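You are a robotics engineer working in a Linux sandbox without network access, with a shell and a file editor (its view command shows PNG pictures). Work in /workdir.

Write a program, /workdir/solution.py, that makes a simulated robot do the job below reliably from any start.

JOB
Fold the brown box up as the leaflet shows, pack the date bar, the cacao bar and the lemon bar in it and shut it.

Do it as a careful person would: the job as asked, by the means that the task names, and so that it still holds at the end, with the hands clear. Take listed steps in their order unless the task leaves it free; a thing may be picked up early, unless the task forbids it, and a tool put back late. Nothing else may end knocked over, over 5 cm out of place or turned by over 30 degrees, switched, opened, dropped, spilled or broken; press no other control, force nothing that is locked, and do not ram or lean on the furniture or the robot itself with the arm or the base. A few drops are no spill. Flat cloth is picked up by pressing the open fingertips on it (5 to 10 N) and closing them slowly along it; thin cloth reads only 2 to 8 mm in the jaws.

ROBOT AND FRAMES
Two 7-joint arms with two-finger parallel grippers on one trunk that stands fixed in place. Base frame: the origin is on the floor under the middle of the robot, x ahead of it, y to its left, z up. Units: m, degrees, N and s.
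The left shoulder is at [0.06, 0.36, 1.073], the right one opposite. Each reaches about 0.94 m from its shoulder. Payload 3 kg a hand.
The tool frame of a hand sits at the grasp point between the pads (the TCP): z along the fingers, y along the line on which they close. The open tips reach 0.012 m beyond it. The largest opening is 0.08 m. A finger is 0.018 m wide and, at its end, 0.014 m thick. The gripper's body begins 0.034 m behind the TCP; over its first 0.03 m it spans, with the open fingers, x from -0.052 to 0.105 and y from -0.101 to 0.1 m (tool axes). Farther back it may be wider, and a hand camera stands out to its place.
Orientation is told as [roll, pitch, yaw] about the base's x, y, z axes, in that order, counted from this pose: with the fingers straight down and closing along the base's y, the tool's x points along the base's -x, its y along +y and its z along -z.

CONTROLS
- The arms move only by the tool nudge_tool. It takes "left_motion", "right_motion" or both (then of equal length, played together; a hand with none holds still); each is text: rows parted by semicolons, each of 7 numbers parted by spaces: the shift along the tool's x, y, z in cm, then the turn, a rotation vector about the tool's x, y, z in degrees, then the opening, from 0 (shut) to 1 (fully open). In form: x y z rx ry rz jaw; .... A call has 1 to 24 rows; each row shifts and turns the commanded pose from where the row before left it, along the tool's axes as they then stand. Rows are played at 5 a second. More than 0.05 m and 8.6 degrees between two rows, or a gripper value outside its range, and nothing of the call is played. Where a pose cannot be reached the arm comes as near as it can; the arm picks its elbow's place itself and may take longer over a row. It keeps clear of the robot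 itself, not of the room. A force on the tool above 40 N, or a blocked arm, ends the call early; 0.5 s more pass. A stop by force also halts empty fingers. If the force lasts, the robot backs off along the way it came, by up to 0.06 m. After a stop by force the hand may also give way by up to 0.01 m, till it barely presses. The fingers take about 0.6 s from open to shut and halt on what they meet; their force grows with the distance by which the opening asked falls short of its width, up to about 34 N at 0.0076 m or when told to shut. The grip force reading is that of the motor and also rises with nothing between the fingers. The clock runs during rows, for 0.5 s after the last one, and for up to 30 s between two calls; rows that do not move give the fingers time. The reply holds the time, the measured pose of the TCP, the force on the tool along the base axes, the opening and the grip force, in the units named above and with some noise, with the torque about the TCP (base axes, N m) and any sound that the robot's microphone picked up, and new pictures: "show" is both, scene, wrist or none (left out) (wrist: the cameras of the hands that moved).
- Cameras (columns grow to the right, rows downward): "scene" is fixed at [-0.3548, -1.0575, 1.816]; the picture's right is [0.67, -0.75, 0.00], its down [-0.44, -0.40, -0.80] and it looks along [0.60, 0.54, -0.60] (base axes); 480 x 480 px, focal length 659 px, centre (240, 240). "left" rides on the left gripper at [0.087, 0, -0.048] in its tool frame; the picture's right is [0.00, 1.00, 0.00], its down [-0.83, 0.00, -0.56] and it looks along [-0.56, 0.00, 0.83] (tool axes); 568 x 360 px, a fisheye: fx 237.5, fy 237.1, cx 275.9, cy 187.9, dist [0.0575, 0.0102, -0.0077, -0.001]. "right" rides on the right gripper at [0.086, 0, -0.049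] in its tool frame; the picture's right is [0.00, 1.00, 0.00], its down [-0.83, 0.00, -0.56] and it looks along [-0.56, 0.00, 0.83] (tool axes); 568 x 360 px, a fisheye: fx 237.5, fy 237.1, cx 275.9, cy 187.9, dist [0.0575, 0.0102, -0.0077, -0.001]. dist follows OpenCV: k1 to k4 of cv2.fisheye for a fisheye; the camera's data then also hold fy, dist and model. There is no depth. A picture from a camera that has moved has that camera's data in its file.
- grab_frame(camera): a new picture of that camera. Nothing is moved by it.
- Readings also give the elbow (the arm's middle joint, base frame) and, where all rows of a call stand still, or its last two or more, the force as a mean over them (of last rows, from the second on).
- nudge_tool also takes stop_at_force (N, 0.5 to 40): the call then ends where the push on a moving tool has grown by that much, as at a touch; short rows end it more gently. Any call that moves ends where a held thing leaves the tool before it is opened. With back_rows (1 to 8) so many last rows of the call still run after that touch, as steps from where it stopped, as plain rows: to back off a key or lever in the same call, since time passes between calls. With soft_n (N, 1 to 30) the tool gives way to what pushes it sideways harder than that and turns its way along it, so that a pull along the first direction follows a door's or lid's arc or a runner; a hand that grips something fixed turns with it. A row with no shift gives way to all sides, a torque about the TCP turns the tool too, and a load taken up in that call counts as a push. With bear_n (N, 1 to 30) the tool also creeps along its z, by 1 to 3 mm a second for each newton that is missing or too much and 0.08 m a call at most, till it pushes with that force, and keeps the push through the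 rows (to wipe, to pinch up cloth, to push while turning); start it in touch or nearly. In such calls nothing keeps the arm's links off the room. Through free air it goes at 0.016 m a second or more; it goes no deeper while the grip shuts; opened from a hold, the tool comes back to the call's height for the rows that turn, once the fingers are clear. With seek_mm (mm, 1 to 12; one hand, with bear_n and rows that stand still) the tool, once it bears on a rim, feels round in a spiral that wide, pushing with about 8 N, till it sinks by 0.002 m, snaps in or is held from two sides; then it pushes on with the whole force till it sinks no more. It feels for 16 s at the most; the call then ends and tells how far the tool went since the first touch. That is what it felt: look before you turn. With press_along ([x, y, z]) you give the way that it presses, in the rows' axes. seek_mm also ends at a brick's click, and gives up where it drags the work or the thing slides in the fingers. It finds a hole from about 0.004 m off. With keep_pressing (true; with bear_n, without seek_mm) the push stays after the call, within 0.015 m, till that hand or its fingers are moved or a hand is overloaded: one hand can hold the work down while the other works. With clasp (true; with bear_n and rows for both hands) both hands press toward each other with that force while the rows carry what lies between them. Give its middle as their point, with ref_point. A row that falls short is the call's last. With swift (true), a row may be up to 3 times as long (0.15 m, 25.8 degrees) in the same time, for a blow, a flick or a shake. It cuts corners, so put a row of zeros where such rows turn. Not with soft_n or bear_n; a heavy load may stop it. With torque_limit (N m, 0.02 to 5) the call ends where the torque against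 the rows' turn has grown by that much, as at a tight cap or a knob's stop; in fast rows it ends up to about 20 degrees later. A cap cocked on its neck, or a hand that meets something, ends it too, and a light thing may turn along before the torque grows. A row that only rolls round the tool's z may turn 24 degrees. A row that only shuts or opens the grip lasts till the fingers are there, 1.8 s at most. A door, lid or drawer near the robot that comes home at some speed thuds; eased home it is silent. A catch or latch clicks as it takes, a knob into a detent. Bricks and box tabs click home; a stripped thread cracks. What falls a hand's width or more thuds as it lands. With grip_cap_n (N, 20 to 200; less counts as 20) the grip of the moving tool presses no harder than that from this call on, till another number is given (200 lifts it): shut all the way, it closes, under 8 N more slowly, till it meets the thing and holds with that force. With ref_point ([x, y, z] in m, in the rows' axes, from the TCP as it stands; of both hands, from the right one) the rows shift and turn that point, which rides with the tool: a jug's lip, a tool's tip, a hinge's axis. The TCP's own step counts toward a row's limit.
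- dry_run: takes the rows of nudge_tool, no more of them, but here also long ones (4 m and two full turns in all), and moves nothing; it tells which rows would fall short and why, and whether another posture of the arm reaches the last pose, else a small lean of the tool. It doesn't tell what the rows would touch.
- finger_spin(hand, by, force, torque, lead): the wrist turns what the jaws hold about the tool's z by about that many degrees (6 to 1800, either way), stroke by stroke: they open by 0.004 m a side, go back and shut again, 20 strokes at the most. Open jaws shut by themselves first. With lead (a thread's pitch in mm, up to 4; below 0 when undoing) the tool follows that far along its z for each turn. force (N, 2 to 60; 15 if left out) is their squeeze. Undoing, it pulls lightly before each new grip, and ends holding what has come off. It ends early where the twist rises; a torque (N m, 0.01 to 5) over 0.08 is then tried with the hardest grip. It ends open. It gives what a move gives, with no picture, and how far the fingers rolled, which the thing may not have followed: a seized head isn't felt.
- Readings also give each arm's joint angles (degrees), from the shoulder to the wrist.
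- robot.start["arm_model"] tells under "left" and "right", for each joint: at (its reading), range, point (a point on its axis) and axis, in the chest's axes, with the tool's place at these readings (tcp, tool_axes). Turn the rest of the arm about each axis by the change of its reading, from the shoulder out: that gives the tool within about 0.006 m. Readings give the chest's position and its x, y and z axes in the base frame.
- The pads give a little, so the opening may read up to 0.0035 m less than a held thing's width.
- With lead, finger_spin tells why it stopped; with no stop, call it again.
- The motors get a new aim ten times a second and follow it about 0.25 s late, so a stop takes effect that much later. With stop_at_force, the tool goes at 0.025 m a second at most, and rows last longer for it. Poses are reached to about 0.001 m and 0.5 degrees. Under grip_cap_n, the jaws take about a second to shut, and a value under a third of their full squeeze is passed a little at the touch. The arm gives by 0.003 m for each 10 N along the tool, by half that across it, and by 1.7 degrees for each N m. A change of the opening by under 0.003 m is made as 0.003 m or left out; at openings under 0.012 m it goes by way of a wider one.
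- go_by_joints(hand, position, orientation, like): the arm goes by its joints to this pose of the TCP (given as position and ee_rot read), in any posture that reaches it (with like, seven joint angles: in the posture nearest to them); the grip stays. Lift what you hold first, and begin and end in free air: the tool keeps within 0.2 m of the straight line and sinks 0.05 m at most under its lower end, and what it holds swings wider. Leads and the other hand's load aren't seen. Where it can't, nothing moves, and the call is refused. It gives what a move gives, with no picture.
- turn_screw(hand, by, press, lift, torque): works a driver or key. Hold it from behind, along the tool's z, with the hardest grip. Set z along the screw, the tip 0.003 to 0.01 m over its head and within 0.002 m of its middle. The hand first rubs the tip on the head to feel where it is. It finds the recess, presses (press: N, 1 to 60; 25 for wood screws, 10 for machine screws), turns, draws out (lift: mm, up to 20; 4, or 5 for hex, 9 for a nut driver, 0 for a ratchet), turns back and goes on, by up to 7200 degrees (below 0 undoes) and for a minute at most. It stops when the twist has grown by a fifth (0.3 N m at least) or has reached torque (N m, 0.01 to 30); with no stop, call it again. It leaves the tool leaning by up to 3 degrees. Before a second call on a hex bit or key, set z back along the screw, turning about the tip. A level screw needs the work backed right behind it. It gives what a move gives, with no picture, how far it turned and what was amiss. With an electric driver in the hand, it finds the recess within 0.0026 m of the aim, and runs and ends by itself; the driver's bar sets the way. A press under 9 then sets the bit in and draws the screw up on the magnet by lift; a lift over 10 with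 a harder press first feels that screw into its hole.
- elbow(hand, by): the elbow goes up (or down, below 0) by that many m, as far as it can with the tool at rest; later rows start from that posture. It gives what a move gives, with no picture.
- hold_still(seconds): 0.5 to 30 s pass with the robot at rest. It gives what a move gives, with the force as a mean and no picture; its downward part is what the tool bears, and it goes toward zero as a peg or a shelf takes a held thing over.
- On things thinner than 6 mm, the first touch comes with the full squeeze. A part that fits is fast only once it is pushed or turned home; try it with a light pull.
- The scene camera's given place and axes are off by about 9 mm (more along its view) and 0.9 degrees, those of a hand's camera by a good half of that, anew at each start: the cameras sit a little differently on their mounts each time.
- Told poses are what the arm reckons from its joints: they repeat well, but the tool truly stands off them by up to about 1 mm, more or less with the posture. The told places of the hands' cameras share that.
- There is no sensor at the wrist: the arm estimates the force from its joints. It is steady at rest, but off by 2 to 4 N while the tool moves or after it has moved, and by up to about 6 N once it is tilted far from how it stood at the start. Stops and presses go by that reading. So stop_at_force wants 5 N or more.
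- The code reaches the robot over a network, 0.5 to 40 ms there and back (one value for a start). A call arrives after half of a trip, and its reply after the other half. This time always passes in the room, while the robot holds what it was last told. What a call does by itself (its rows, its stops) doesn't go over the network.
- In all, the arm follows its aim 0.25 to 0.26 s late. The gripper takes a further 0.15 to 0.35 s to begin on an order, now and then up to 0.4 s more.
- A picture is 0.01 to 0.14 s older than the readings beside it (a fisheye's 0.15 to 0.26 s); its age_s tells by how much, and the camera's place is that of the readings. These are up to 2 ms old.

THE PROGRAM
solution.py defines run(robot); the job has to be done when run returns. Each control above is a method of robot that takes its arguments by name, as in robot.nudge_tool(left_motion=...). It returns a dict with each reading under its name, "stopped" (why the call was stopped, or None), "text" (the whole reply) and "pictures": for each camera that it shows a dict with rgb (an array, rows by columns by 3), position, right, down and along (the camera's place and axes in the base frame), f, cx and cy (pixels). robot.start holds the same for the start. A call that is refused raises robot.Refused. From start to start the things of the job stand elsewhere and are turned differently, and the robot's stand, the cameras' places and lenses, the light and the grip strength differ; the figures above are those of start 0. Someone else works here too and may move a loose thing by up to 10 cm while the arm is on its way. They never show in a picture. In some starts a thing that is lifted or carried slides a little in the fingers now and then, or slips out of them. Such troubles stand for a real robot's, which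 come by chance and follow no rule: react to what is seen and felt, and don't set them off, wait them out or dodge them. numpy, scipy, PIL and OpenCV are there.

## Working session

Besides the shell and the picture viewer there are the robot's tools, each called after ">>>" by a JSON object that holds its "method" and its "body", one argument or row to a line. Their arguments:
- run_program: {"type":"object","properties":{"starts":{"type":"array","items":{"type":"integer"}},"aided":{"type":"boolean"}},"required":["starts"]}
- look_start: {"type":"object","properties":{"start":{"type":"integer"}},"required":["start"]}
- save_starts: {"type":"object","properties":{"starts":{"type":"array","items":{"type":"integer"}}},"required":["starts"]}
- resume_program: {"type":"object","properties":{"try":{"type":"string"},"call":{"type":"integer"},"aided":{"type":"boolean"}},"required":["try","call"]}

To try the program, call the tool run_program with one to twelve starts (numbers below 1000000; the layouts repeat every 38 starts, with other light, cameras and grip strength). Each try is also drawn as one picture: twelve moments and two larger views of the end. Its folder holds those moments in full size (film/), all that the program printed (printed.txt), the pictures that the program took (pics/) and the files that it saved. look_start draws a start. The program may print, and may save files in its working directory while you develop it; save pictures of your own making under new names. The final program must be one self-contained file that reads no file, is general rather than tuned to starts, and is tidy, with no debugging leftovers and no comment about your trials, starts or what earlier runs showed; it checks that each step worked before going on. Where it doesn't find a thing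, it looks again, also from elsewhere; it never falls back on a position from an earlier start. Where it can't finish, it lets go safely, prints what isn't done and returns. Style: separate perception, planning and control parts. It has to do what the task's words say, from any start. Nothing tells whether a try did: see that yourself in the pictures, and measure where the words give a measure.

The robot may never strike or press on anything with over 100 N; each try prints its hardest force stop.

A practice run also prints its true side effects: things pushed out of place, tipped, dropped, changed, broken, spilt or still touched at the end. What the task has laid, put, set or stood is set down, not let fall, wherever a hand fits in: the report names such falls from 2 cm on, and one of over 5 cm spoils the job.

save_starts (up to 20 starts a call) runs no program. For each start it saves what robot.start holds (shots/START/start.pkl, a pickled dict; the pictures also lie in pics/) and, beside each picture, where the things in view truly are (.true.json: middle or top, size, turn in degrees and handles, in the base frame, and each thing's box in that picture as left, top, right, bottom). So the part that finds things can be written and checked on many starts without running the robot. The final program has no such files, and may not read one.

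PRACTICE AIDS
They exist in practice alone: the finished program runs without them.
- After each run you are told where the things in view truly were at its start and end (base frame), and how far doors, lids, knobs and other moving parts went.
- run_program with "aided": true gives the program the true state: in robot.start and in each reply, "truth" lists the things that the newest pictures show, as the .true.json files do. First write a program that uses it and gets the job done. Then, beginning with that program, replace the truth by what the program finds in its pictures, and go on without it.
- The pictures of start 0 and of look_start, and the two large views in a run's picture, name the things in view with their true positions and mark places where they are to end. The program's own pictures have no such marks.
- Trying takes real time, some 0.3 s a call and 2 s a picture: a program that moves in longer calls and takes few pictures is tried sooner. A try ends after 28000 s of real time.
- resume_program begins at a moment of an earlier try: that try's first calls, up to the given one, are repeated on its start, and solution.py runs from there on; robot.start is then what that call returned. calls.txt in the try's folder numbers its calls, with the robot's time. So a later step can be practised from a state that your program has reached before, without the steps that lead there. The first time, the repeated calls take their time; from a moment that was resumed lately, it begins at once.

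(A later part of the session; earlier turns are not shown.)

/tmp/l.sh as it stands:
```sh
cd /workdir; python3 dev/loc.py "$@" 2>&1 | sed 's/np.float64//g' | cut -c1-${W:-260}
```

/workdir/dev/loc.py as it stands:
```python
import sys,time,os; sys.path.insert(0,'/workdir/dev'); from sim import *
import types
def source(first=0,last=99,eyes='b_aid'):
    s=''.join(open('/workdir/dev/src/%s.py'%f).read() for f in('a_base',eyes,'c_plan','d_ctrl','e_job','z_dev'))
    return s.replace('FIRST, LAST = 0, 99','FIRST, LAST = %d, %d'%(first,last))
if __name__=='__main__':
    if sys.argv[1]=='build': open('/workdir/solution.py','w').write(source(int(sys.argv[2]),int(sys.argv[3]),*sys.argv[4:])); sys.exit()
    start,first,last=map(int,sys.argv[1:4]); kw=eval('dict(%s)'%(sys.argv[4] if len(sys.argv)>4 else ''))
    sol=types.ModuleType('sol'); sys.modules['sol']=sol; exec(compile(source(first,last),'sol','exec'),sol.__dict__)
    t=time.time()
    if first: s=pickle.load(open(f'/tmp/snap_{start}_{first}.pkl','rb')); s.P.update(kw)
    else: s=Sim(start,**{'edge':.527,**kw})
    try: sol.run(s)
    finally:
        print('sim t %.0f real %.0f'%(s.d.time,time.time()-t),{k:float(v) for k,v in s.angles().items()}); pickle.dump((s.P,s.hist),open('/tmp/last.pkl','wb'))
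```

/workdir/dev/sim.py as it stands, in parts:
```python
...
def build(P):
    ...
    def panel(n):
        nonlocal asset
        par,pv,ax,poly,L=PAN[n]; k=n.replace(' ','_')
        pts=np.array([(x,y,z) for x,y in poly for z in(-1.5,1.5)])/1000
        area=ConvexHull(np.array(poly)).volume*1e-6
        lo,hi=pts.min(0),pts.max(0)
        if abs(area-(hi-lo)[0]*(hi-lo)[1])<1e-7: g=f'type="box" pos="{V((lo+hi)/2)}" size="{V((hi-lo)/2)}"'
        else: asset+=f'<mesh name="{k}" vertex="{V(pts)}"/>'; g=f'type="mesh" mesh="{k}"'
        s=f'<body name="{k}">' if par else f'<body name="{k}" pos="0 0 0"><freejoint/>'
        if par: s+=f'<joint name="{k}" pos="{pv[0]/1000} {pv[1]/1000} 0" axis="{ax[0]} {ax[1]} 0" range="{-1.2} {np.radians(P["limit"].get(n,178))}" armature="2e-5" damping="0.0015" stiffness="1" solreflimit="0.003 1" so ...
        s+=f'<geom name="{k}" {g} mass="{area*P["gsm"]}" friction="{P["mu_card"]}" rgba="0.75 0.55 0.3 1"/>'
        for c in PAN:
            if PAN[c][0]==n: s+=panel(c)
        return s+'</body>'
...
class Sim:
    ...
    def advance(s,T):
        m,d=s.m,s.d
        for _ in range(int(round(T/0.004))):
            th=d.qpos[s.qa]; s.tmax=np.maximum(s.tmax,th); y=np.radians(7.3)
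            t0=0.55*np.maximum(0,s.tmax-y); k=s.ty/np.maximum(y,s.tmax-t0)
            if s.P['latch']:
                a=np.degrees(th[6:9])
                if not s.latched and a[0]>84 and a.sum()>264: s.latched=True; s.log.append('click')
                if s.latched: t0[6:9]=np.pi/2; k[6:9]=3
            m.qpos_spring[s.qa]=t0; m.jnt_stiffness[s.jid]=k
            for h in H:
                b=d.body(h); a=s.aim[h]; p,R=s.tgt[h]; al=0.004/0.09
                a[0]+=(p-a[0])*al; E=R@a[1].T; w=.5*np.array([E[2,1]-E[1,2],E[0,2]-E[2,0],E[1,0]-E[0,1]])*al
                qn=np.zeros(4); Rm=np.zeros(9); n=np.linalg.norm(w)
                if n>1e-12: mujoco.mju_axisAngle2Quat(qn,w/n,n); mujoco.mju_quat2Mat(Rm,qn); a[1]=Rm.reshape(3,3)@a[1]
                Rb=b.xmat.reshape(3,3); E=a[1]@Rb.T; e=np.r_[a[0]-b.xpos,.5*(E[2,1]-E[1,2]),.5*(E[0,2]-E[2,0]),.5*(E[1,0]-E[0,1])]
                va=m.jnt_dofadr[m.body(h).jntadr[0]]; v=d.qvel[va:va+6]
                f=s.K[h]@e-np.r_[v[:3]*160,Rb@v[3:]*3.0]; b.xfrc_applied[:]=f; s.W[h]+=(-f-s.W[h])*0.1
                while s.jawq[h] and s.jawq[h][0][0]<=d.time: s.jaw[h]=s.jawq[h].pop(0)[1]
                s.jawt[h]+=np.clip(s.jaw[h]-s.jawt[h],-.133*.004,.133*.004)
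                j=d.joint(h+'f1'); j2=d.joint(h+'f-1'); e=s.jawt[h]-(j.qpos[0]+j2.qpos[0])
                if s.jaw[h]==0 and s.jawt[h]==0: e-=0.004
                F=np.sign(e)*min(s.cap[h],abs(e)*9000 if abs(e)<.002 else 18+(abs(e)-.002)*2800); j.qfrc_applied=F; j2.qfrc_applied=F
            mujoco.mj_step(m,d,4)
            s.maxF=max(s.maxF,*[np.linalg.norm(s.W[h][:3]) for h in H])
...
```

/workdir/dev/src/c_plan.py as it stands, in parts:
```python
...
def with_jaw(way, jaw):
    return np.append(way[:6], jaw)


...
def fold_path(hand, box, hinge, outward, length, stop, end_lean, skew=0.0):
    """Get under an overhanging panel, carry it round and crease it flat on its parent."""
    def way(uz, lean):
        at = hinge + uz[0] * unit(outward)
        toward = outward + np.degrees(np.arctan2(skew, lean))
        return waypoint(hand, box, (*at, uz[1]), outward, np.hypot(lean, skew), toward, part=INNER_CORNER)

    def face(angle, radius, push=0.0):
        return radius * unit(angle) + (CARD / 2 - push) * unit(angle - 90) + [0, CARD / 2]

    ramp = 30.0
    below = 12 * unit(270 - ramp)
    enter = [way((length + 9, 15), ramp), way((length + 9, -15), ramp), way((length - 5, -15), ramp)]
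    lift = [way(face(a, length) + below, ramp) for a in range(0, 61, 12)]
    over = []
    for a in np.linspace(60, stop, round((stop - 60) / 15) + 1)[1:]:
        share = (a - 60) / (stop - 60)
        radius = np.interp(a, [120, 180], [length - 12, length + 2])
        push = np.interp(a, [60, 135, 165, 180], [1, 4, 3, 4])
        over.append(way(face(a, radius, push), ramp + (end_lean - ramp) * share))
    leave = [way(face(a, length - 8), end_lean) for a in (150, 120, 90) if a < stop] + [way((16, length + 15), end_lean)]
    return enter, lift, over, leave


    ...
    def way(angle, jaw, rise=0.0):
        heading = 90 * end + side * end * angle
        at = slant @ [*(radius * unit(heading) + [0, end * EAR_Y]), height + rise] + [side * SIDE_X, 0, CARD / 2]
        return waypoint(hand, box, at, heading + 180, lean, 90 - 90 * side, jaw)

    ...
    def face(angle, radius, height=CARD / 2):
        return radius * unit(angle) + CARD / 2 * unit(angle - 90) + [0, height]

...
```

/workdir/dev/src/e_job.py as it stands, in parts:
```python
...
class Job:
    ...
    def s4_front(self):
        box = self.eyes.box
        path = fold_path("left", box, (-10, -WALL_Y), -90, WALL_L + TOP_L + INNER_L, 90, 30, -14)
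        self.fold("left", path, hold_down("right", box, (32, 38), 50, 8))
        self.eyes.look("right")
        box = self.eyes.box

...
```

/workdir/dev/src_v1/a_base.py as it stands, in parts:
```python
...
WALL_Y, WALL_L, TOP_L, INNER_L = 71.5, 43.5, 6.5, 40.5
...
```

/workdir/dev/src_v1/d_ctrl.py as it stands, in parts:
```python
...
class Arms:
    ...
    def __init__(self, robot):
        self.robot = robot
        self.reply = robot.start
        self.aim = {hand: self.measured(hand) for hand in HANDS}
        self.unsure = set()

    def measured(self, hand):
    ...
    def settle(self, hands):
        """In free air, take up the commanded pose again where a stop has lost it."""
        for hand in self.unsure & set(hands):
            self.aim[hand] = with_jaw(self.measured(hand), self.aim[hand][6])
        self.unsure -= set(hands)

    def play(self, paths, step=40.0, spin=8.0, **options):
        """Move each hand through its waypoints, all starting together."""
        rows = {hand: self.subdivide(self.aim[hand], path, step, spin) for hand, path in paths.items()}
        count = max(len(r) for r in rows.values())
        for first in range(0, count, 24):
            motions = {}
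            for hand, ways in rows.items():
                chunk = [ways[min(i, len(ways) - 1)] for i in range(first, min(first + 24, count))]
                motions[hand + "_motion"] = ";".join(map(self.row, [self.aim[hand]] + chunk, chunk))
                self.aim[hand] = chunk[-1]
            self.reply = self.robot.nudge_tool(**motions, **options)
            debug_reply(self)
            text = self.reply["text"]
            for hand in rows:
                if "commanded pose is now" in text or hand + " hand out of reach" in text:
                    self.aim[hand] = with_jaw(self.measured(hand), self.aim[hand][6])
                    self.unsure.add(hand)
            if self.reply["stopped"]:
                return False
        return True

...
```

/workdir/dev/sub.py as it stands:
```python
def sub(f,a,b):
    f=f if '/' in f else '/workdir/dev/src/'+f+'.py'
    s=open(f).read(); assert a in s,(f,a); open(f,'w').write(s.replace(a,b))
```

>>> {"method": "run_program", "body": {
  "starts": [1,11],
  "aided": true
}}

```text
start 1: the program ran to its end; ended at 129 s after 84 calls; force stops 0; side effects: none; picture: runs/016_start1/film.png
truly, at the start (base frame, m): brown box middle [0.642, -0.163, 0.741], turned 176.0 degrees; date bar middle [0.613, 0.154, 0.749], turned 143.0 degrees; brown box inside top [0.642, -0.164, 0.743], turned 176.0 degrees; cacao bar middle [0.695, 0.129, 0.749], turned 174.0 degrees; lemon bar middle [0.808, 0.141, 0.749], turned -93.0 degrees; brown box right side middle [0.539, -0.156, 0.741], turned to 0.0 degrees (shut 90.0, open 0.0); pothos cutting middle [0.669, 0.285, 0.824], turned -20.0 degrees; brown box right front ear middle [0.546, -0.061, 0.741], turned to -0.0 degrees (shut 90.0, open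 0.0); brown box right back ear middle [0.533, -0.248, 0.741], turned to 0.0 degrees (shut 90.0, open 0.0); pothos cutting middle [0.723, 0.285, 0.824], turned 20.0 degrees; brown box front wall middle [0.648, -0.07, 0.741], turned to -0.0 degrees (shut 90.0, open 0.0); brown box back wall middle [0.636, -0.256, 0.741], turned to -0.0 degrees (shut 90.0, open 0.0); brown box wall top middle [0.65, -0.045, 0.741], turned to -0.0 degrees (shut 90.0, open 0.0); glass tube middle [0.669, 0.375, 0.813], turned -90.0 degrees; brown box inner wall middle [0.652, -0.02, 0.741], turned to 0.0 degrees (shut 90.0, open 0.0); brown box right lid wing middle [0.537, -0.34, 0.741], turned to 0.0 degrees (shut 90.0, open 0.0)
truly, at the end (base frame, m): brown box middle [0.627, -0.198, 0.742], turned 175.0 degrees; date bar middle [0.613, 0.154, 0.749], turned 143.0 degrees; brown box inside top [0.627, -0.2, 0.743], turned 175.0 degrees; cacao bar middle [0.695, 0.129, 0.749], turned 174.0 degrees; lemon bar middle [0.808, 0.141, 0.749], turned -93.0 degrees; brown box right front ear middle [0.568, -0.111, 0.77], turned to 61.6 degrees (shut 90.0, open 0.0); brown box inner wall middle [0.64, -0.061, 0.767], turned to 1.1 degrees (shut 90.0, open 0.0); brown box wall top middle [0.638, -0.084, 0.758], turned to 1.0 degrees (shut 90.0, open 0.0); brown box front wall middle [0.636, -0.107, 0.749], turned to 20.5 degrees (shut 90.0, open 0.0); brown box left front ear middle [0.706, -0.124, 0.772], turned to 61.3 degrees (shut 90.0, open 0.0); brown box right side middle [0.538, -0.19, 0.762], turned to 68.0 degrees (shut 90.0, open 0.0); brown box left side middle [0.719, -0.207, 0.76], turned to 60.8 degrees (shut 90.0, open 0.0); brown box right back ear middle [0.55, -0.271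, 0.769], turned to 61.2 degrees (shut 90.0, open 0.0); brown box left back ear middle [0.693, -0.285, 0.771], turned to 61.2 degrees (shut 90.0, open 0.0); brown box back wall middle [0.618, -0.291, 0.742], turned to -0.1 degrees (shut 90.0, open 0.0); brown box lid flap middle [0.602, -0.462, 0.742], turned to 0.0 degrees (shut 90.0, open 0.0)
truly, parts that move: brown box right side turns from 90 (shut) to 0 (open) degrees: 0 at the start, 0 to 135.5 on the way, 68 at the end; brown box right front ear turns from 90 (shut) to 0 (open) degrees: -0 at the start, -1.9 to 122.1 on the way, 61.6 at the end; brown box right back ear turns from 90 (shut) to 0 (open) degrees: 0 at the start, -1.9 to 121.5 on the way, 61.2 at the end; brown box front wall turns from 90 (shut) to 0 (open) degrees: -0 at the start, -0.1 to 86.1 on the way, 20.5 at the end; brown box back wall turns from 90 (shut) to 0 (open) degrees: -0 at the start, -0.7 to 0.4 on the way, -0.1 at the end; brown box wall top turns from 90 (shut) to 0 (open) degrees: -0 at the start, -0 to 7.6 on the way, 1 at the end; brown box inner wall turns from 90 (shut) to 0 (open) degrees: 0 at the start, 0 to 6.5 on the way, 1.1 at the end; brown box right lid wing turns from 90 (shut) to 0 (open) degrees: 0 at the start, 0 to 0.1 on the way, 0.1 at the end
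nd 0.0 degrees)
    SEE [0.537, -0.196, 0.741] -89.0 0 iw=4 wt=5 rbe=62 rs=60 fw=82 lfe=85 rfe=85 lbe=62 ls=61
== s5_roll
gripped   t 100.3 | l e(-0.4 0.1 0.0) F(-1.0 0.6 -1.6) w0.0 g34 | r e(-1.0 2.8 2.9) F(-0.3 -0.6 4.7) w2.7 g44
carried   t 103.6 | l e(-0.7 0.3 0.2) F(0.0 1.0 0.0) w0.0 g34 | r e(0.7 1.4 6.1) F(-2.4 -4.8 13.2) w2.7 g44
    SEE [0.625, -0.211, 0.741] 175.0 0 rs=89 rbe=61 rfe=69 fw=9 lbe=61 ls=61 iw=1 lfe=61
lifted    t 110.6 | l e(1.1 0.8 -0.7) F(0.3 2.6 -0.1) w31.0 g0 | r e(0.9 1.6 6.0) F(-1.5 -2.9 12.4) w2.7 g44
    SEE [0.625, -0.211, 0.741] 175.0 0 rs=89 iw=1 rbe=61 fw=8 rfe=69 lfe=61 lbe=61 ls=61
over      t 111.5 | l e(1.4 1.3 -0.8) F(0.9 2.3 -1.4) w31.0 g0 | r e(0.9 1.6 6.0) F(-1.8 -3.2 13.9) w2.7 g44
    SEE [0.625, -0.211, 0.741] 175.0 0 rs=89 iw=1 rbe=61 rfe=69 fw=8 lfe=61 lbe=61 ls=61
over      t 112.5 | l e(1.2 1.5 -0.4) F(-0.2 2.4 0.6) w31.0 g0 | r e(0.9 1.6 6.0) F(-1.6 -2.9 12.4) w2.7 g44
    SEE [0.625, -0.211, 0.741] 175.0 0 rs=89 rfe=69 fw=8 rbe=61 iw=1 lfe=61 ls=61 lbe=61
over      t 113.5 | l e(1.0 0.5 -0.6) F(0.3 1.2 -0.3) w31.0 g0 | r e(0.9 1.7 6.0) F(-2.2 -3.2 14.4) w2.7 g44
    SEE [0.625, -0.211, 0.741] 175.0 0 rs=89 rfe=69 fw=8 rbe=61 iw=1 lfe=61 ls=61 lbe=61
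over      t 114.4 | l e(0.9 1.2 -0.3) F(0.8 1.2 0.8) w31.0 g0 | r e(0.9 1.7 6.0) F(-1.7 -2.9 13.3) w2.7 g44
    SEE [0.625, -0.211, 0.741] 175.0 0 rs=89 rfe=69 fw=8 rbe=61 iw=1 lfe=61 ls=61 lbe=61
over      t 115.2 | l e(1.4 0.9 -0.3) F(-0.2 -0.3 -0.5) w31.0 g0 | r e(0.9 1.7 6.0) F(-2.4 -3.3 13.8) w2.7 g44
    SEE [0.625, -0.211, 0.741] 175.0 0 rs=89 rfe=69 fw=8 iw=1 rbe=61 lfe=61 ls=61 lbe=61
down      t 121.0 | l e(1.4 1.6 -0.8) F(-0.3 0.6 0.4) w31.0 g0 | r e(-1.7 2.7 0.9) F(0.3 -0.5 1.5) w0.0 g34
    SEE [0.627, -0.212, 0.742] 175.0 0 fw=21 rfe=62 iw=1 lfe=61 rs=68 ls=61 rbe=61 lbe=61
down      t 122.7 | l e(1.7 0.6 -1.7) F(0.8 1.7 1.3) w31.0 g0 | r e(-1.5 2.9 0.7) F(0.2 -1.6 2.0) w0.0 g34
    SEE [0.627, -0.212, 0.742] 175.0 0 fw=20 rfe=62 iw=1 lfe=61 rs=68 ls=61 rbe=61 lbe=61
down      t 123.6 | l e(1.5 1.5 -1.2) F(-0.7 1.5 1.4) w31.0 g0 | r e(-1.5 2.8 0.8) F(0.4 -0.5 1.7) w0.0 g34
    SEE [0.627, -0.211, 0.742] 175.0 0 fw=19 rfe=62 iw=1 lfe=61 rs=68 ls=61 rbe=61 lbe=61
pinched   t 126.1 | l e(1.7 2.0 -0.1) F(-1.1 -0.5 -0.7) w0.0 g34 | r e(-1.5 2.8 0.7) F(0.5 -0.5 1.7) w0.0 g34
    SEE [0.627, -0.21, 0.742] 175.0 0 fw=20 iw=1 rfe=62 lfe=61 rs=68 ls=61 rbe=61 lbe=61
    SEE [0.627, -0.198, 0.742] 175.0 0 rfe=62 iw=1 fw=20 lfe=61 rs=68 ls=61 rbe=61 lbe=61

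start 11: the program ran to its end; ended at 132 s after 85 calls; force stops 0; side effects: none; picture: runs/016_start11/film.png
truly, at the start (base frame, m): brown box middle [0.741, -0.163, 0.741], turned 19.0 degrees; date bar middle [0.849, 0.137, 0.749], turned -32.0 degrees; brown box inside top [0.74, -0.162, 0.743], turned 19.0 degrees; cacao bar middle [0.628, 0.21, 0.749], turned -114.0 degrees; lemon bar middle [0.851, 0.26, 0.749], turned -100.0 degrees; pothos cutting middle [0.669, 0.385, 0.824], turned -20.0 degrees; pothos cutting middle [0.723, 0.385, 0.824], turned 20.0 degrees; brown box left side middle [0.643, -0.198, 0.741], turned to 0.0 degrees (shut 90.0, open 0.0); brown box left back ear middle [0.613, -0.11, 0.741], turned to 0.0 degrees (shut 90.0, open 0.0); glass tube middle [0.669, 0.475, 0.813], turned -90.0 degrees; brown box left front ear middle [0.675, -0.287, 0.741], turned to -0.0 degrees (shut 90.0, open 0.0); pothos cutting middle [0.777, 0.385, 0.824], turned -5.0 degrees; brown box back wall middle [0.71, -0.075, 0.741], turned to -0.0 degrees (shut 90.0, open 0.0); brown box front wall middle [0.772, -0.251, 0.741], turned to -0.0 degrees (shut 90.0, open 0.0); glass tube middle [0.723, 0.475, 0.813], turned -90.0 degrees; cutting holder middle [0.75, 0.385, 0.777], turned -90.0 degrees
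truly, at the end (base frame, m): brown box middle [0.626, -0.205, 0.742], turned 176.0 degrees; date bar middle [0.849, 0.137, 0.749], turned -32.0 degrees; brown box inside top [0.626, -0.207, 0.743], turned 176.0 degrees; cacao bar middle [0.628, 0.21, 0.749], turned -114.0 degrees; lemon bar middle [0.851, 0.26, 0.749], turned -100.0 degrees; brown box right front ear middle [0.565, -0.119, 0.77], turned to 61.4 degrees (shut 90.0, open 0.0); brown box inner wall middle [0.637, -0.069, 0.77], turned to 0.1 degrees (shut 90.0, open 0.0); brown box wall top middle [0.635, -0.091, 0.76], turned to -0.6 degrees (shut 90.0, open 0.0); brown box front wall middle [0.633, -0.114, 0.75], turned to 23.6 degrees (shut 90.0, open 0.0); brown box left front ear middle [0.704, -0.13, 0.772], turned to 61.1 degrees (shut 90.0, open 0.0); brown box right side middle [0.537, -0.198, 0.762], turned to 68.8 degrees (shut 90.0, open 0.0); brown box left side middle [0.719, -0.212, 0.76], turned to 58.7 degrees (shut 90.0, open 0.0); brown box right back ear middle [0.551, -0.28, 0.77], turned to 60.6 degrees (shut 90.0, open 0.0); brown box left back ear middle [0.694, -0.291, 0.771], turned to 60.7 degrees (shut 90.0, open 0.0); brown box back wall middle [0.619, -0.298, 0.742], turned to -0.4 degrees (shut 90.0, open 0.0); brown box lid flap middle [0.606, -0.469, 0.741], turned to 0.0 degrees (shut 90.0, open 0.0)
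truly, parts that move: brown box left side turns from 90 (shut) to 0 (open) degrees: 0 at the start, 0 to 132.4 on the way, 58.7 at the end; brown box left back ear turns from 90 (shut) to 0 (open) degrees: 0 at the start, -1.6 to 121.4 on the way, 60.7 at the end; brown box left front ear turns from 90 (shut) to 0 (open) degrees: -0 at the start, -0.6 to 121.9 on the way, 61.1 at the end; brown box back wall turns from 90 (shut) to 0 (open) degrees: -0 at the start, -0.6 to 0.3 on the way, -0.4 at the end; brown box front wall turns from 90 (shut) to 0 (open) degrees: -0 at the start, -0.2 to 82.2 on the way, 23.6 at the end; brown box right side turns from 90 (shut) to 0 (open) degrees: 0 at the start, 0 to 137.3 on the way, 68.8 at the end; brown box right back ear turns from 90 (shut) to 0 (open) degrees: 0 at the start, -4.6 to 120.8 on the way, 60.6 at the end; brown box wall top turns from 90 (shut) to 0 (open) degrees: -0 at the start, -0.6 to 8.6 on the way, -0.6 at the end
    SEE [0.537, -0.193, 0.741] -91.0 0 iw=5 wt=6 fw=82 rbe=61 rs=61 lfe=85 rfe=85 lbe=61 ls=59
== s5_roll
gripped   t 104.9 | l e(-0.5 0.1 0.2) F(0.0 -0.5 0.6) w0.0 g26 | r e(0.5 3.1 2.5) F(1.2 0.4 3.6) w2.6 g34
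carried   t 108.2 | l e(-0.7 0.2 0.3) F(-0.1 0.1 0.7) w0.0 g26 | r e(-0.3 1.7 5.6) F(0.3 -5.4 12.2) w2.6 g34
    SEE [0.622, -0.235, 0.741] 176.0 0 rs=89 rfe=73 rbe=61 fw=12 wt=1 iw=1 lfe=61 ls=59 lbe=61
lifted    t 115.2 | l e(0.0 1.3 -1.1) F(-1.3 -0.5 1.8) w30.9 g0 | r e(0.1 2.1 5.6) F(1.9 -2.9 11.6) w2.6 g34
    SEE [0.622, -0.235, 0.741] 175.0 0 rs=89 iw=1 wt=1 rfe=74 rbe=61 fw=12 lfe=61 ls=59 lbe=61
over      t 116.1 | l e(0.4 0.4 -0.9) F(-1.4 1.0 2.8) w30.9 g0 | r e(0.1 2.1 5.6) F(0.9 -3.7 12.8) w2.6 g34
    SEE [0.622, -0.235, 0.741] 175.0 0 rs=89 iw=1 wt=1 rfe=74 fw=12 rbe=61 lfe=61 ls=59 lbe=61
over      t 117.0 | l e(-0.4 0.5 -1.6) F(-0.4 1.1 1.5) w30.9 g0 | r e(0.1 2.1 5.6) F(1.8 -3.3 11.1) w2.6 g34
    SEE [0.622, -0.235, 0.741] 175.0 0 rs=89 iw=1 wt=1 fw=12 rfe=74 rbe=61 lfe=61 ls=59 lbe=61
over      t 117.9 | l e(0.5 0.8 -0.8) F(-0.4 -0.1 2.2) w30.9 g0 | r e(0.1 2.1 5.6) F(1.3 -3.3 13.1) w2.6 g35
    SEE [0.622, -0.235, 0.741] 175.0 0 rs=89 wt=1 iw=1 fw=12 rfe=74 rbe=61 lfe=61 ls=59 lbe=61
over      t 118.8 | l e(0.1 0.4 -0.9) F(-0.7 -0.5 2.4) w30.9 g0 | r e(0.1 2.1 5.6) F(1.4 -3.0 12.2) w2.6 g34
    SEE [0.622, -0.235, 0.741] 175.0 0 rs=89 wt=1 iw=1 fw=12 rfe=74 rbe=61 lfe=61 ls=59 lbe=61
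over      t 119.7 | l e(0.0 0.8 -0.9) F(-0.7 -0.1 1.7) w30.9 g0 | r e(0.1 2.1 5.6) F(0.5 -4.3 13.8) w2.6 g35
    SEE [0.622, -0.235, 0.741] 175.0 0 rs=89 wt=1 iw=1 fw=12 rfe=74 rbe=61 lfe=61 ls=59 lbe=61
down      t 125.5 | l e(0.8 1.0 -1.3) F(-0.3 0.1 2.7) w30.9 g0 | r e(-1.2 2.4 0.4) F(1.8 -0.2 -1.6) w0.0 g26
    SEE [0.624, -0.234, 0.742] 176.0 0 fw=15 rfe=62 lfe=61 rs=69 ls=59 rbe=61 lbe=61
down      t 126.4 | l e(0.3 1.3 -0.8) F(-1.7 -0.6 2.4) w30.9 g0 | r e(-1.2 2.4 0.3) F(3.1 -0.2 -1.2) w0.0 g26
    SEE [0.625, -0.233, 0.742] 176.0 0 fw=14 rfe=62 lfe=61 rs=69 ls=59 rbe=61 lbe=61
down      t 127.3 | l e(0.7 0.8 -0.9) F(0.2 1.3 2.2) w30.9 g0 | r e(-1.3 2.4 0.5) F(3.6 -0.3 -1.7) w0.0 g27
    SEE [0.625, -0.233, 0.742] 176.0 0 fw=13 rfe=62 lfe=61 rs=69 ls=59 rbe=61 lbe=61
pinched   t 129.0 | l e(0.6 0.1 -0.9) F(-0.6 -0.9 1.3) w0.0 g26 | r e(-1.2 2.3 0.3) F(3.8 0.0 -1.9) w0.0 g26
    SEE [0.625, -0.226, 0.742] 176.0 0 fw=16 rfe=61 lfe=61 rs=69 ls=59 rbe=61 lbe=61
    SEE [0.626, -0.205, 0.742] 176.0 0 rfe=61 fw=24 lfe=61 rs=69 ls=59 rbe=61 lbe=61
```

```bash
cd /workdir; sed -n '1,/s5_roll/p' runs/016_start1/printed.txt | cut -c1-220; echo; sed -n '1,/s5_roll/p' runs/016_start11/printed.txt | cut -c1-220
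```

```text
== s0_drag
pressed   t 5.6 | l e(-0.4 0.4 -0.5) F(-0.3 1.7 0.0) w80.0 g0 | r e(0.2 -0.1 5.9) F(-4.4 -2.0 15.8) w80.0 g0
dragged   t 8.5 | l e(-0.1 0.4 -0.7) F(-0.9 1.4 -0.3) w80.0 g0 | r e(2.7 -0.2 5.9) F(4.1 -0.8 11.2) w80.0 g0
    SEE [0.616, -0.188, 0.742] 176.0 0 
== s1_side
entered   t 17.0 | l e(0.3 0.6 -1.0) F(-0.5 0.6 -1.7) w0.0 g34 | r e(0.8 -0.4 8.8) F(-7.3 -0.9 19.6) w0.0 g32
lifted    t 18.8 | l e(-1.3 1.3 -1.1) F(-4.5 4.1 -2.6) w0.0 g35 | r e(4.1 -1.0 8.9) F(1.2 -1.6 18.6) w0.0 g32
over      t 20.3 | l e(-2.9 -0.5 1.2) F(-8.1 2.6 2.0) w0.0 g34 | r e(4.2 -1.0 9.0) F(1.4 -1.4 18.4) w0.0 g32
    SEE [0.622, -0.189, 0.741] 175.0 0 rs=136 rfe=-2 lbe=2 rbe=-2
    SEE [0.622, -0.189, 0.741] 175.0 0 rs=68 lbe=2 rfe=-1 rbe=-1
gripped   t 27.8 | l e(-0.6 0.2 -0.6) F(-1.2 0.4 -0.7) w0.0 g34 | r e(-0.2 -0.7 1.0) F(-1.0 -2.0 2.4) w2.5 g44
carried   t 31.2 | l e(-0.7 0.3 -0.5) F(-0.7 0.3 -0.6) w0.0 g33 | r e(0.2 -0.6 0.9) F(-3.4 -1.3 5.8) w2.5 g44
    SEE [0.535, -0.201, 0.741] -90.0 0 rs=68 rbe=-1 rfe=-1
== s2_side
entered   t 40.3 | l e(-0.6 1.5 -0.3) F(0.0 2.8 0.3) w0.0 g34 | r e(0.6 -0.1 8.9) F(-5.3 -0.8 19.7) w0.0 g31
lifted    t 42.0 | l e(-0.5 2.5 -0.8) F(0.0 5.3 -2.2) w0.0 g34 | r e(1.5 -1.5 8.9) F(-2.8 -2.9 18.0) w0.0 g31
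over      t 43.5 | l e(-0.4 3.7 0.5) F(-1.9 11.6 2.5) w0.0 g34 | r e(1.9 -2.2 8.7) F(-1.9 -4.8 18.1) w0.0 g31
    SEE [0.536, -0.204, 0.741] -89.0 0 ls=137 lfe=-4 rs=68 rbe=-1 lbe=-4 rfe=-1
    SEE [0.536, -0.204, 0.741] -88.0 0 rs=68 ls=68 rbe=-1 rfe=-1
== s3_ears
gripped   t 52.4 | l e(-1.2 -1.0 -0.0) F(-2.2 -1.8 -0.4) w2.5 g44 | r e(0.6 0.9 1.4) F(1.5 1.6 2.8) w2.5 g44
swung     t 60.0 | l e(1.7 1.8 0.1) F(4.1 5.9 -1.5) w2.5 g44 | r e(-1.3 -0.8 0.7) F(-5.2 -5.5 2.1) w2.3 g44
    SEE [0.538, -0.2, 0.742] -88.0 0 rfe=122 lbe=122 ls=77 rs=77 rbe=-1
    SEE [0.538, -0.2, 0.742] -88.0 0 rfe=122 lbe=122 ls=77 rs=77 rbe=-1
left      t 63.6 | l e(-0.8 -1.1 -0.3) F(-0.4 1.2 -1.3) w36.5 g0 | r e(-0.0 1.2 -0.0) F(1.7 -2.3 0.7) w36.3 g0
    SEE [0.536, -0.199, 0.742] -89.0 0 lbe=62 rfe=62 rs=68 ls=68 rbe=-1
gripped   t 70.3 | l e(-0.8 -1.1 -0.6) F(-1.0 0.9 -0.4) w2.7 g44 | r e(-0.1 0.9 1.0) F(-0.3 0.2 0.6) w2.7 g44
swung     t 78.0 | l e(-0.8 -1.3 0.5) F(-3.6 4.1 -0.8) w2.7 g44 | r e(-0.2 1.6 1.2) F(2.2 -4.8 0.0) w2.7 g44
    SEE [0.535, -0.198, 0.743] -89.0 1 rbe=122 lfe=122 rs=75 ls=78 rfe=62 lbe=62
    SEE [0.535, -0.198, 0.743] -89.0 1 rbe=122 lfe=122 rs=75 ls=78 rfe=62 lbe=62
left      t 81.6 | l e(0.1 -1.0 0.1) F(-1.2 0.7 -1.5) w35.5 g0 | r e(-1.3 2.9 1.4) F(-0.9 -2.2 0.1) w35.5 g0
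    SEE [0.536, -0.197, 0.742] -89.0 0 lfe=62 rbe=62 ls=69 rs=68 rfe=62 lbe=62
== s4_front
entered   t 88.9 | l e(-0.9 -1.7 0.6) F(-0.9 1.9 -1.7) w0.0 g34 | r e(0.0 2.8 8.7) F(-5.6 -3.7 21.6) w0.0 g34
lifted    t 91.7 | l e(-1.1 -1.8 -0.2) F(-2.2 1.7 -3.1) w0.0 g34 | r e(0.6 2.7 9.0) F(-4.1 -3.1 20.7) w0.0 g34
over      t 93.0 | l e(-1.6 -1.6 0.3) F(-3.3 0.7 -1.7) w0.0 g34 | r e(0.8 2.8 9.0) F(-3.3 -2.6 20.7) w0.0 g34
    SEE [0.537, -0.197, 0.741] -89.0 0 iw=6 wt=7 fw=86 rbe=62 rs=60 lfe=88 rfe=88 lbe=62 ls=61
  > left hand out of reach, approached as far as the arm can: row 2 (row 2: the arm would meet the other arm; short by 0.014 m and 0.0 degrees)
    SEE [0.537, -0.196, 0.741] -89.0 0 iw=4 wt=5 rbe=62 rs=60 fw=82 lfe=85 rfe=85 lbe=62 ls=61
== s5_roll

== s0_drag
pressed   t 5.5 | l e(-0.4 0.0 0.2) F(0.1 1.5 -0.1) w80.1 g0 | r e(1.3 0.1 6.7) F(-2.8 -0.3 12.1) w79.8 g0
dragged   t 11.8 | l e(-0.3 0.2 0.2) F(0.3 1.7 0.3) w80.1 g0 | r e(3.9 0.5 6.6) F(8.2 -0.2 10.7) w80.1 g0
    SEE [0.637, -0.193, 0.741] 18.0 0 
== s1_side
entered   t 21.2 | l e(-0.7 0.5 0.6) F(0.2 2.3 2.1) w0.0 g27 | r e(1.4 0.5 9.6) F(-6.8 0.1 20.3) w0.0 g24
lifted    t 22.9 | l e(-3.0 -0.5 -0.5) F(-5.1 0.1 0.9) w0.0 g27 | r e(4.3 0.0 9.6) F(4.5 0.1 12.9) w0.0 g24
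over      t 24.4 | l e(-2.3 -1.9 2.6) F(-2.1 -4.3 5.2) w0.0 g26 | r e(4.3 0.1 9.6) F(4.1 0.0 13.5) w0.0 g24
    SEE [0.642, -0.191, 0.741] 17.0 0 ls=132 rfe=1
    SEE [0.642, -0.191, 0.741] 17.0 0 ls=66 rfe=1
gripped   t 32.9 | l e(-2.7 -1.1 -0.6) F(-1.1 0.6 1.7) w0.0 g26 | r e(0.6 -0.1 1.3) F(1.1 -0.7 2.3) w2.6 g34
carried   t 36.6 | l e(-2.7 -1.1 -0.5) F(-0.9 -0.1 0.7) w0.0 g26 | r e(0.6 0.1 1.0) F(1.7 0.9 0.6) w2.6 g34
    SEE [0.535, -0.2, 0.741] -90.0 0 ls=66
== s2_side
entered   t 45.5 | l e(0.6 -1.8 9.8) F(-3.3 2.5 19.7) w0.0 g27 | r e(-0.6 0.0 0.4) F(0.8 -3.3 -1.8) w0.0 g24
lifted    t 47.1 | l e(0.9 -1.8 9.8) F(-3.0 2.5 19.8) w0.0 g26 | r e(-0.5 -1.0 -0.0) F(1.8 -6.0 -4.3) w0.0 g24
over      t 48.7 | l e(2.1 -0.6 9.7) F(-1.1 5.6 19.8) w0.0 g26 | r e(-0.5 -3.8 1.9) F(-0.8 -11.8 3.1) w0.0 g24
    SEE [0.536, -0.199, 0.741] -92.0 0 rs=137 rfe=-5 ls=66 rbe=-5
    SEE [0.536, -0.199, 0.741] -92.0 0 rs=69 ls=66
== s3_ears
gripped   t 57.4 | l e(-1.2 -1.2 -0.0) F(-2.5 -0.1 2.6) w2.6 g34 | r e(0.1 0.1 0.5) F(2.6 3.1 -0.4) w2.6 g34
swung     t 65.0 | l e(1.8 1.5 0.3) F(4.7 5.9 2.0) w2.6 g34 | r e(-1.1 -0.9 -0.5) F(-4.6 -7.1 -1.2) w2.6 g34
    SEE [0.537, -0.197, 0.742] -92.0 0 rfe=122 lbe=121 rs=76 ls=78
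    SEE [0.537, -0.197, 0.742] -92.0 0 rfe=122 lbe=121 rs=76 ls=78
left      t 68.9 | l e(-1.1 -1.5 0.5) F(-0.9 0.5 2.4) w35.6 g0 | r e(-0.2 2.0 0.7) F(0.8 0.1 -1.1) w35.6 g0
    SEE [0.536, -0.196, 0.742] -93.0 0 lbe=61 rfe=62 rs=69 ls=66
gripped   t 75.4 | l e(-1.2 -3.0 -0.0) F(-1.7 1.9 1.9) w2.6 g34 | r e(0.2 0.8 0.2) F(1.2 0.0 -0.1) w2.6 g34
swung     t 83.0 | l e(-2.1 -2.6 0.3) F(-3.9 6.4 3.7) w2.6 g34 | r e(1.1 -0.5 1.1) F(6.8 -7.4 0.2) w2.6 g34
    SEE [0.534, -0.196, 0.743] -92.0 1 rbe=121 lfe=122 ls=79 rs=76 rfe=62 lbe=61
    SEE [0.534, -0.196, 0.743] -92.0 1 rbe=121 lfe=122 ls=79 rs=76 rfe=62 lbe=61
left      t 87.1 | l e(-1.0 -4.4 -0.3) F(-0.9 -0.2 3.9) w35.6 g0 | r e(-0.5 2.6 0.9) F(1.4 -1.0 -1.5) w35.6 g0
    SEE [0.534, -0.193, 0.742] -91.0 0 lfe=62 rbe=61 rs=69 ls=65 rfe=62
== s4_front
entered   t 94.2 | l e(-0.4 -5.2 0.9) F(0.0 0.4 0.8) w0.0 g27 | r e(0.4 2.9 9.2) F(-6.7 -2.5 24.1) w0.0 g26
lifted    t 97.0 | l e(-1.2 -4.5 1.0) F(-1.9 0.1 1.4) w0.0 g26 | r e(1.6 3.1 9.0) F(-2.8 -1.6 22.2) w0.0 g26
over      t 98.2 | l e(-3.8 -4.3 0.7) F(-3.2 1.8 1.8) w0.0 g26 | r e(1.9 3.1 9.0) F(-1.8 -1.4 21.1) w0.0 g27
    SEE [0.537, -0.193, 0.741] -91.0 0 iw=6 wt=8 fw=82 rbe=61 rs=61 lfe=85 rfe=85 lbe=61 ls=59
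  > left hand out of reach, approached as far as the arm can: row 1 (row 1: the arm would meet the other arm; short by 0.014 m and 0.0 degrees)
    SEE [0.537, -0.193, 0.741] -91.0 0 iw=5 wt=6 fw=82 rbe=61 rs=61 lfe=85 rfe=85 lbe=61 ls=59
== s5_roll
```

```bash
cd /workdir; python3 - <<'E'
import sys; sys.path.insert(0,'dev')
from sub import sub
sub('dev/sim.py','''t0=0.55*np.maximum(0,s.tmax-y); k=s.ty/np.maximum(y,s.tmax-t0)''','''tm=np.maximum(y,s.tmax); up=0.205*y+0.52*(tm-y); k=0.66*s.ty/(tm-up); t0=up-0.17*s.ty/k''')
sub('dev/sim.py','''damping="0.0015" stiffness="1"''','''damping="0.0015" frictionloss="{0.17e-3*L*P["c"]}" solreffriction="0.002 1" solimpfriction="0.9995 0.9999 0.001" stiffness="1"''')
sub('d_ctrl','''        """In free air, take up the commanded pose again where a stop has lost it."""
        for hand in self.unsure & set(hands):
            self.aim[hand] = with_jaw(self.measured(hand), self.aim[hand][6])
        self.unsure -= set(hands)
''','''        """In free air, count on from where the hands truly are."""
        for hand in hands:
            self.aim[hand] = with_jaw(self.measured(hand), self.aim[hand][6])
''')
sub('d_ctrl','''        self.unsure = set()
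''','')
sub('d_ctrl','''                    self.unsure.add(hand)
''','')
sub('c_plan','''    leave = [way(face(a, length - 8), end_lean) for a in (150, 120, 90) if a < stop] + [way((16, length + 15), end_lean)]
''','''    if stop > 90:
        leave = [way(face(a, length - 8), end_lean) for a in (150, 120, 90) if a < stop] + [way((16, length + 15), end_lean)]
    else:
        leave = [way(face(55, length - 8), end_lean), way((length, length / 2), end_lean), way((length + 5, length), end_lean)]
''')
sub('e_job','WALL_L + TOP_L + INNER_L, 90, 30, -14)','WALL_L + TOP_L + INNER_L, 82, 30, -20)')
E
bash /tmp/l.sh 1 0 5 | tail -n 42| grep -E "gap|LIMIT|SEE|=="
```

```text
    SEE [(0.5364), (-0.1887), (0.7415)] -90.7 0.0 rs=65 ls=66 rfe=61 lbe=61
    SEE [(0.5363), (-0.1889), (0.7418)] -90.6 0.2 rs=76 ls=76 rfe=60 lfe=122 rbe=122 lbe=60
    SEE [(0.5363), (-0.1889), (0.7418)] -90.6 0.2 rs=76 ls=76 rfe=60 lfe=122 rbe=122 lbe=60
    SEE [(0.5366), (-0.1881), (0.7415)] -90.3 0.0 rs=66 ls=66 rfe=60 lfe=61 rbe=61 lbe=60
== s4_front
   -- hand gap (20, 61.5, 'left_body', 'right_body') arm gap (50, 73.5, (6, 4), '47,39,1,111,23,20,-47', '-7,30,17,127,14,21,-110') touch {} maxF 15
    SEE [(0.5375), (-0.1877), (0.7415)] -90.7 0.0 rs=54 ls=55 rfe=83 lfe=83 rbe=61 lbe=60 fw=79 wt=3 iw=3
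    SEE [(0.5375), (-0.1877), (0.7415)] -90.7 0.0 rs=54 ls=55 rfe=61 lfe=61 rbe=61 lbe=60 fw=37 wt=1 iw=1
== s5_roll
   -- hand gap (9,) arm gap (36, 86.3, (6, 4), '83,41,-20,118,41,-10,27', '3,34,10,125,1,25,-128') touch {} maxF 15
    SEE [(0.6281), (-0.1862), (0.7415)] 175.3 0.0 rs=89 ls=55 rfe=62 lfe=60 rbe=60 lbe=59 fw=6
    SEE [(0.6282), (-0.1861), (0.7415)] 175.2 0.0 rs=89 ls=55 rfe=63 lfe=60 rbe=60 lbe=59 fw=6
    SEE [(0.6282), (-0.1861), (0.7415)] 175.2 0.0 rs=89 ls=54 rfe=63 lfe=60 rbe=60 lbe=59 fw=6
    SEE [(0.6282), (-0.1861), (0.7415)] 175.2 0.0 rs=89 ls=54 rfe=63 lfe=60 rbe=60 lbe=59 fw=6
    SEE [(0.6282), (-0.1861), (0.7415)] 175.2 0.0 rs=89 ls=54 rfe=63 lfe=60 rbe=60 lbe=59 fw=6
    SEE [(0.6282), (-0.1861), (0.7415)] 175.2 0.0 rs=89 ls=54 rfe=63 lfe=60 rbe=60 lbe=59 fw=6
    SEE [(0.6282), (-0.1861), (0.7415)] 175.2 0.0 rs=89 ls=54 rfe=63 lfe=60 rbe=60 lbe=59 fw=6
    SEE [(0.6386), (-0.1869), (0.7415)] 174.7 0.0 rs=65 ls=54 rfe=60 lfe=60 rbe=60 lbe=59 fw=21
    SEE [(0.6386), (-0.1869), (0.7415)] 174.7 0.0 rs=65 ls=54 rfe=60 lfe=60 rbe=60 lbe=59 fw=21
    SEE [(0.6386), (-0.1869), (0.7415)] 174.7 0.0 rs=65 ls=54 rfe=60 lfe=60 rbe=60 lbe=59 fw=21
    SEE [(0.6386), (-0.1869), (0.7415)] 174.7 0.0 rs=65 ls=54 rfe=60 lfe=60 rbe=60 lbe=59 fw=21
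    SEE [(0.6385), (-0.1869), (0.7415)] 174.7 0.0 rs=64 ls=54 rfe=55 lfe=60 rbe=60 lbe=59 fw=21
   -- hand gap (23, 108.7, 'left_body', 'right_wrist') arm gap (52, 107.9, (5, 4), '37,50,2,89,39,31,-179', '6,27,9,135,35,15,-103') touch {} maxF 15
```

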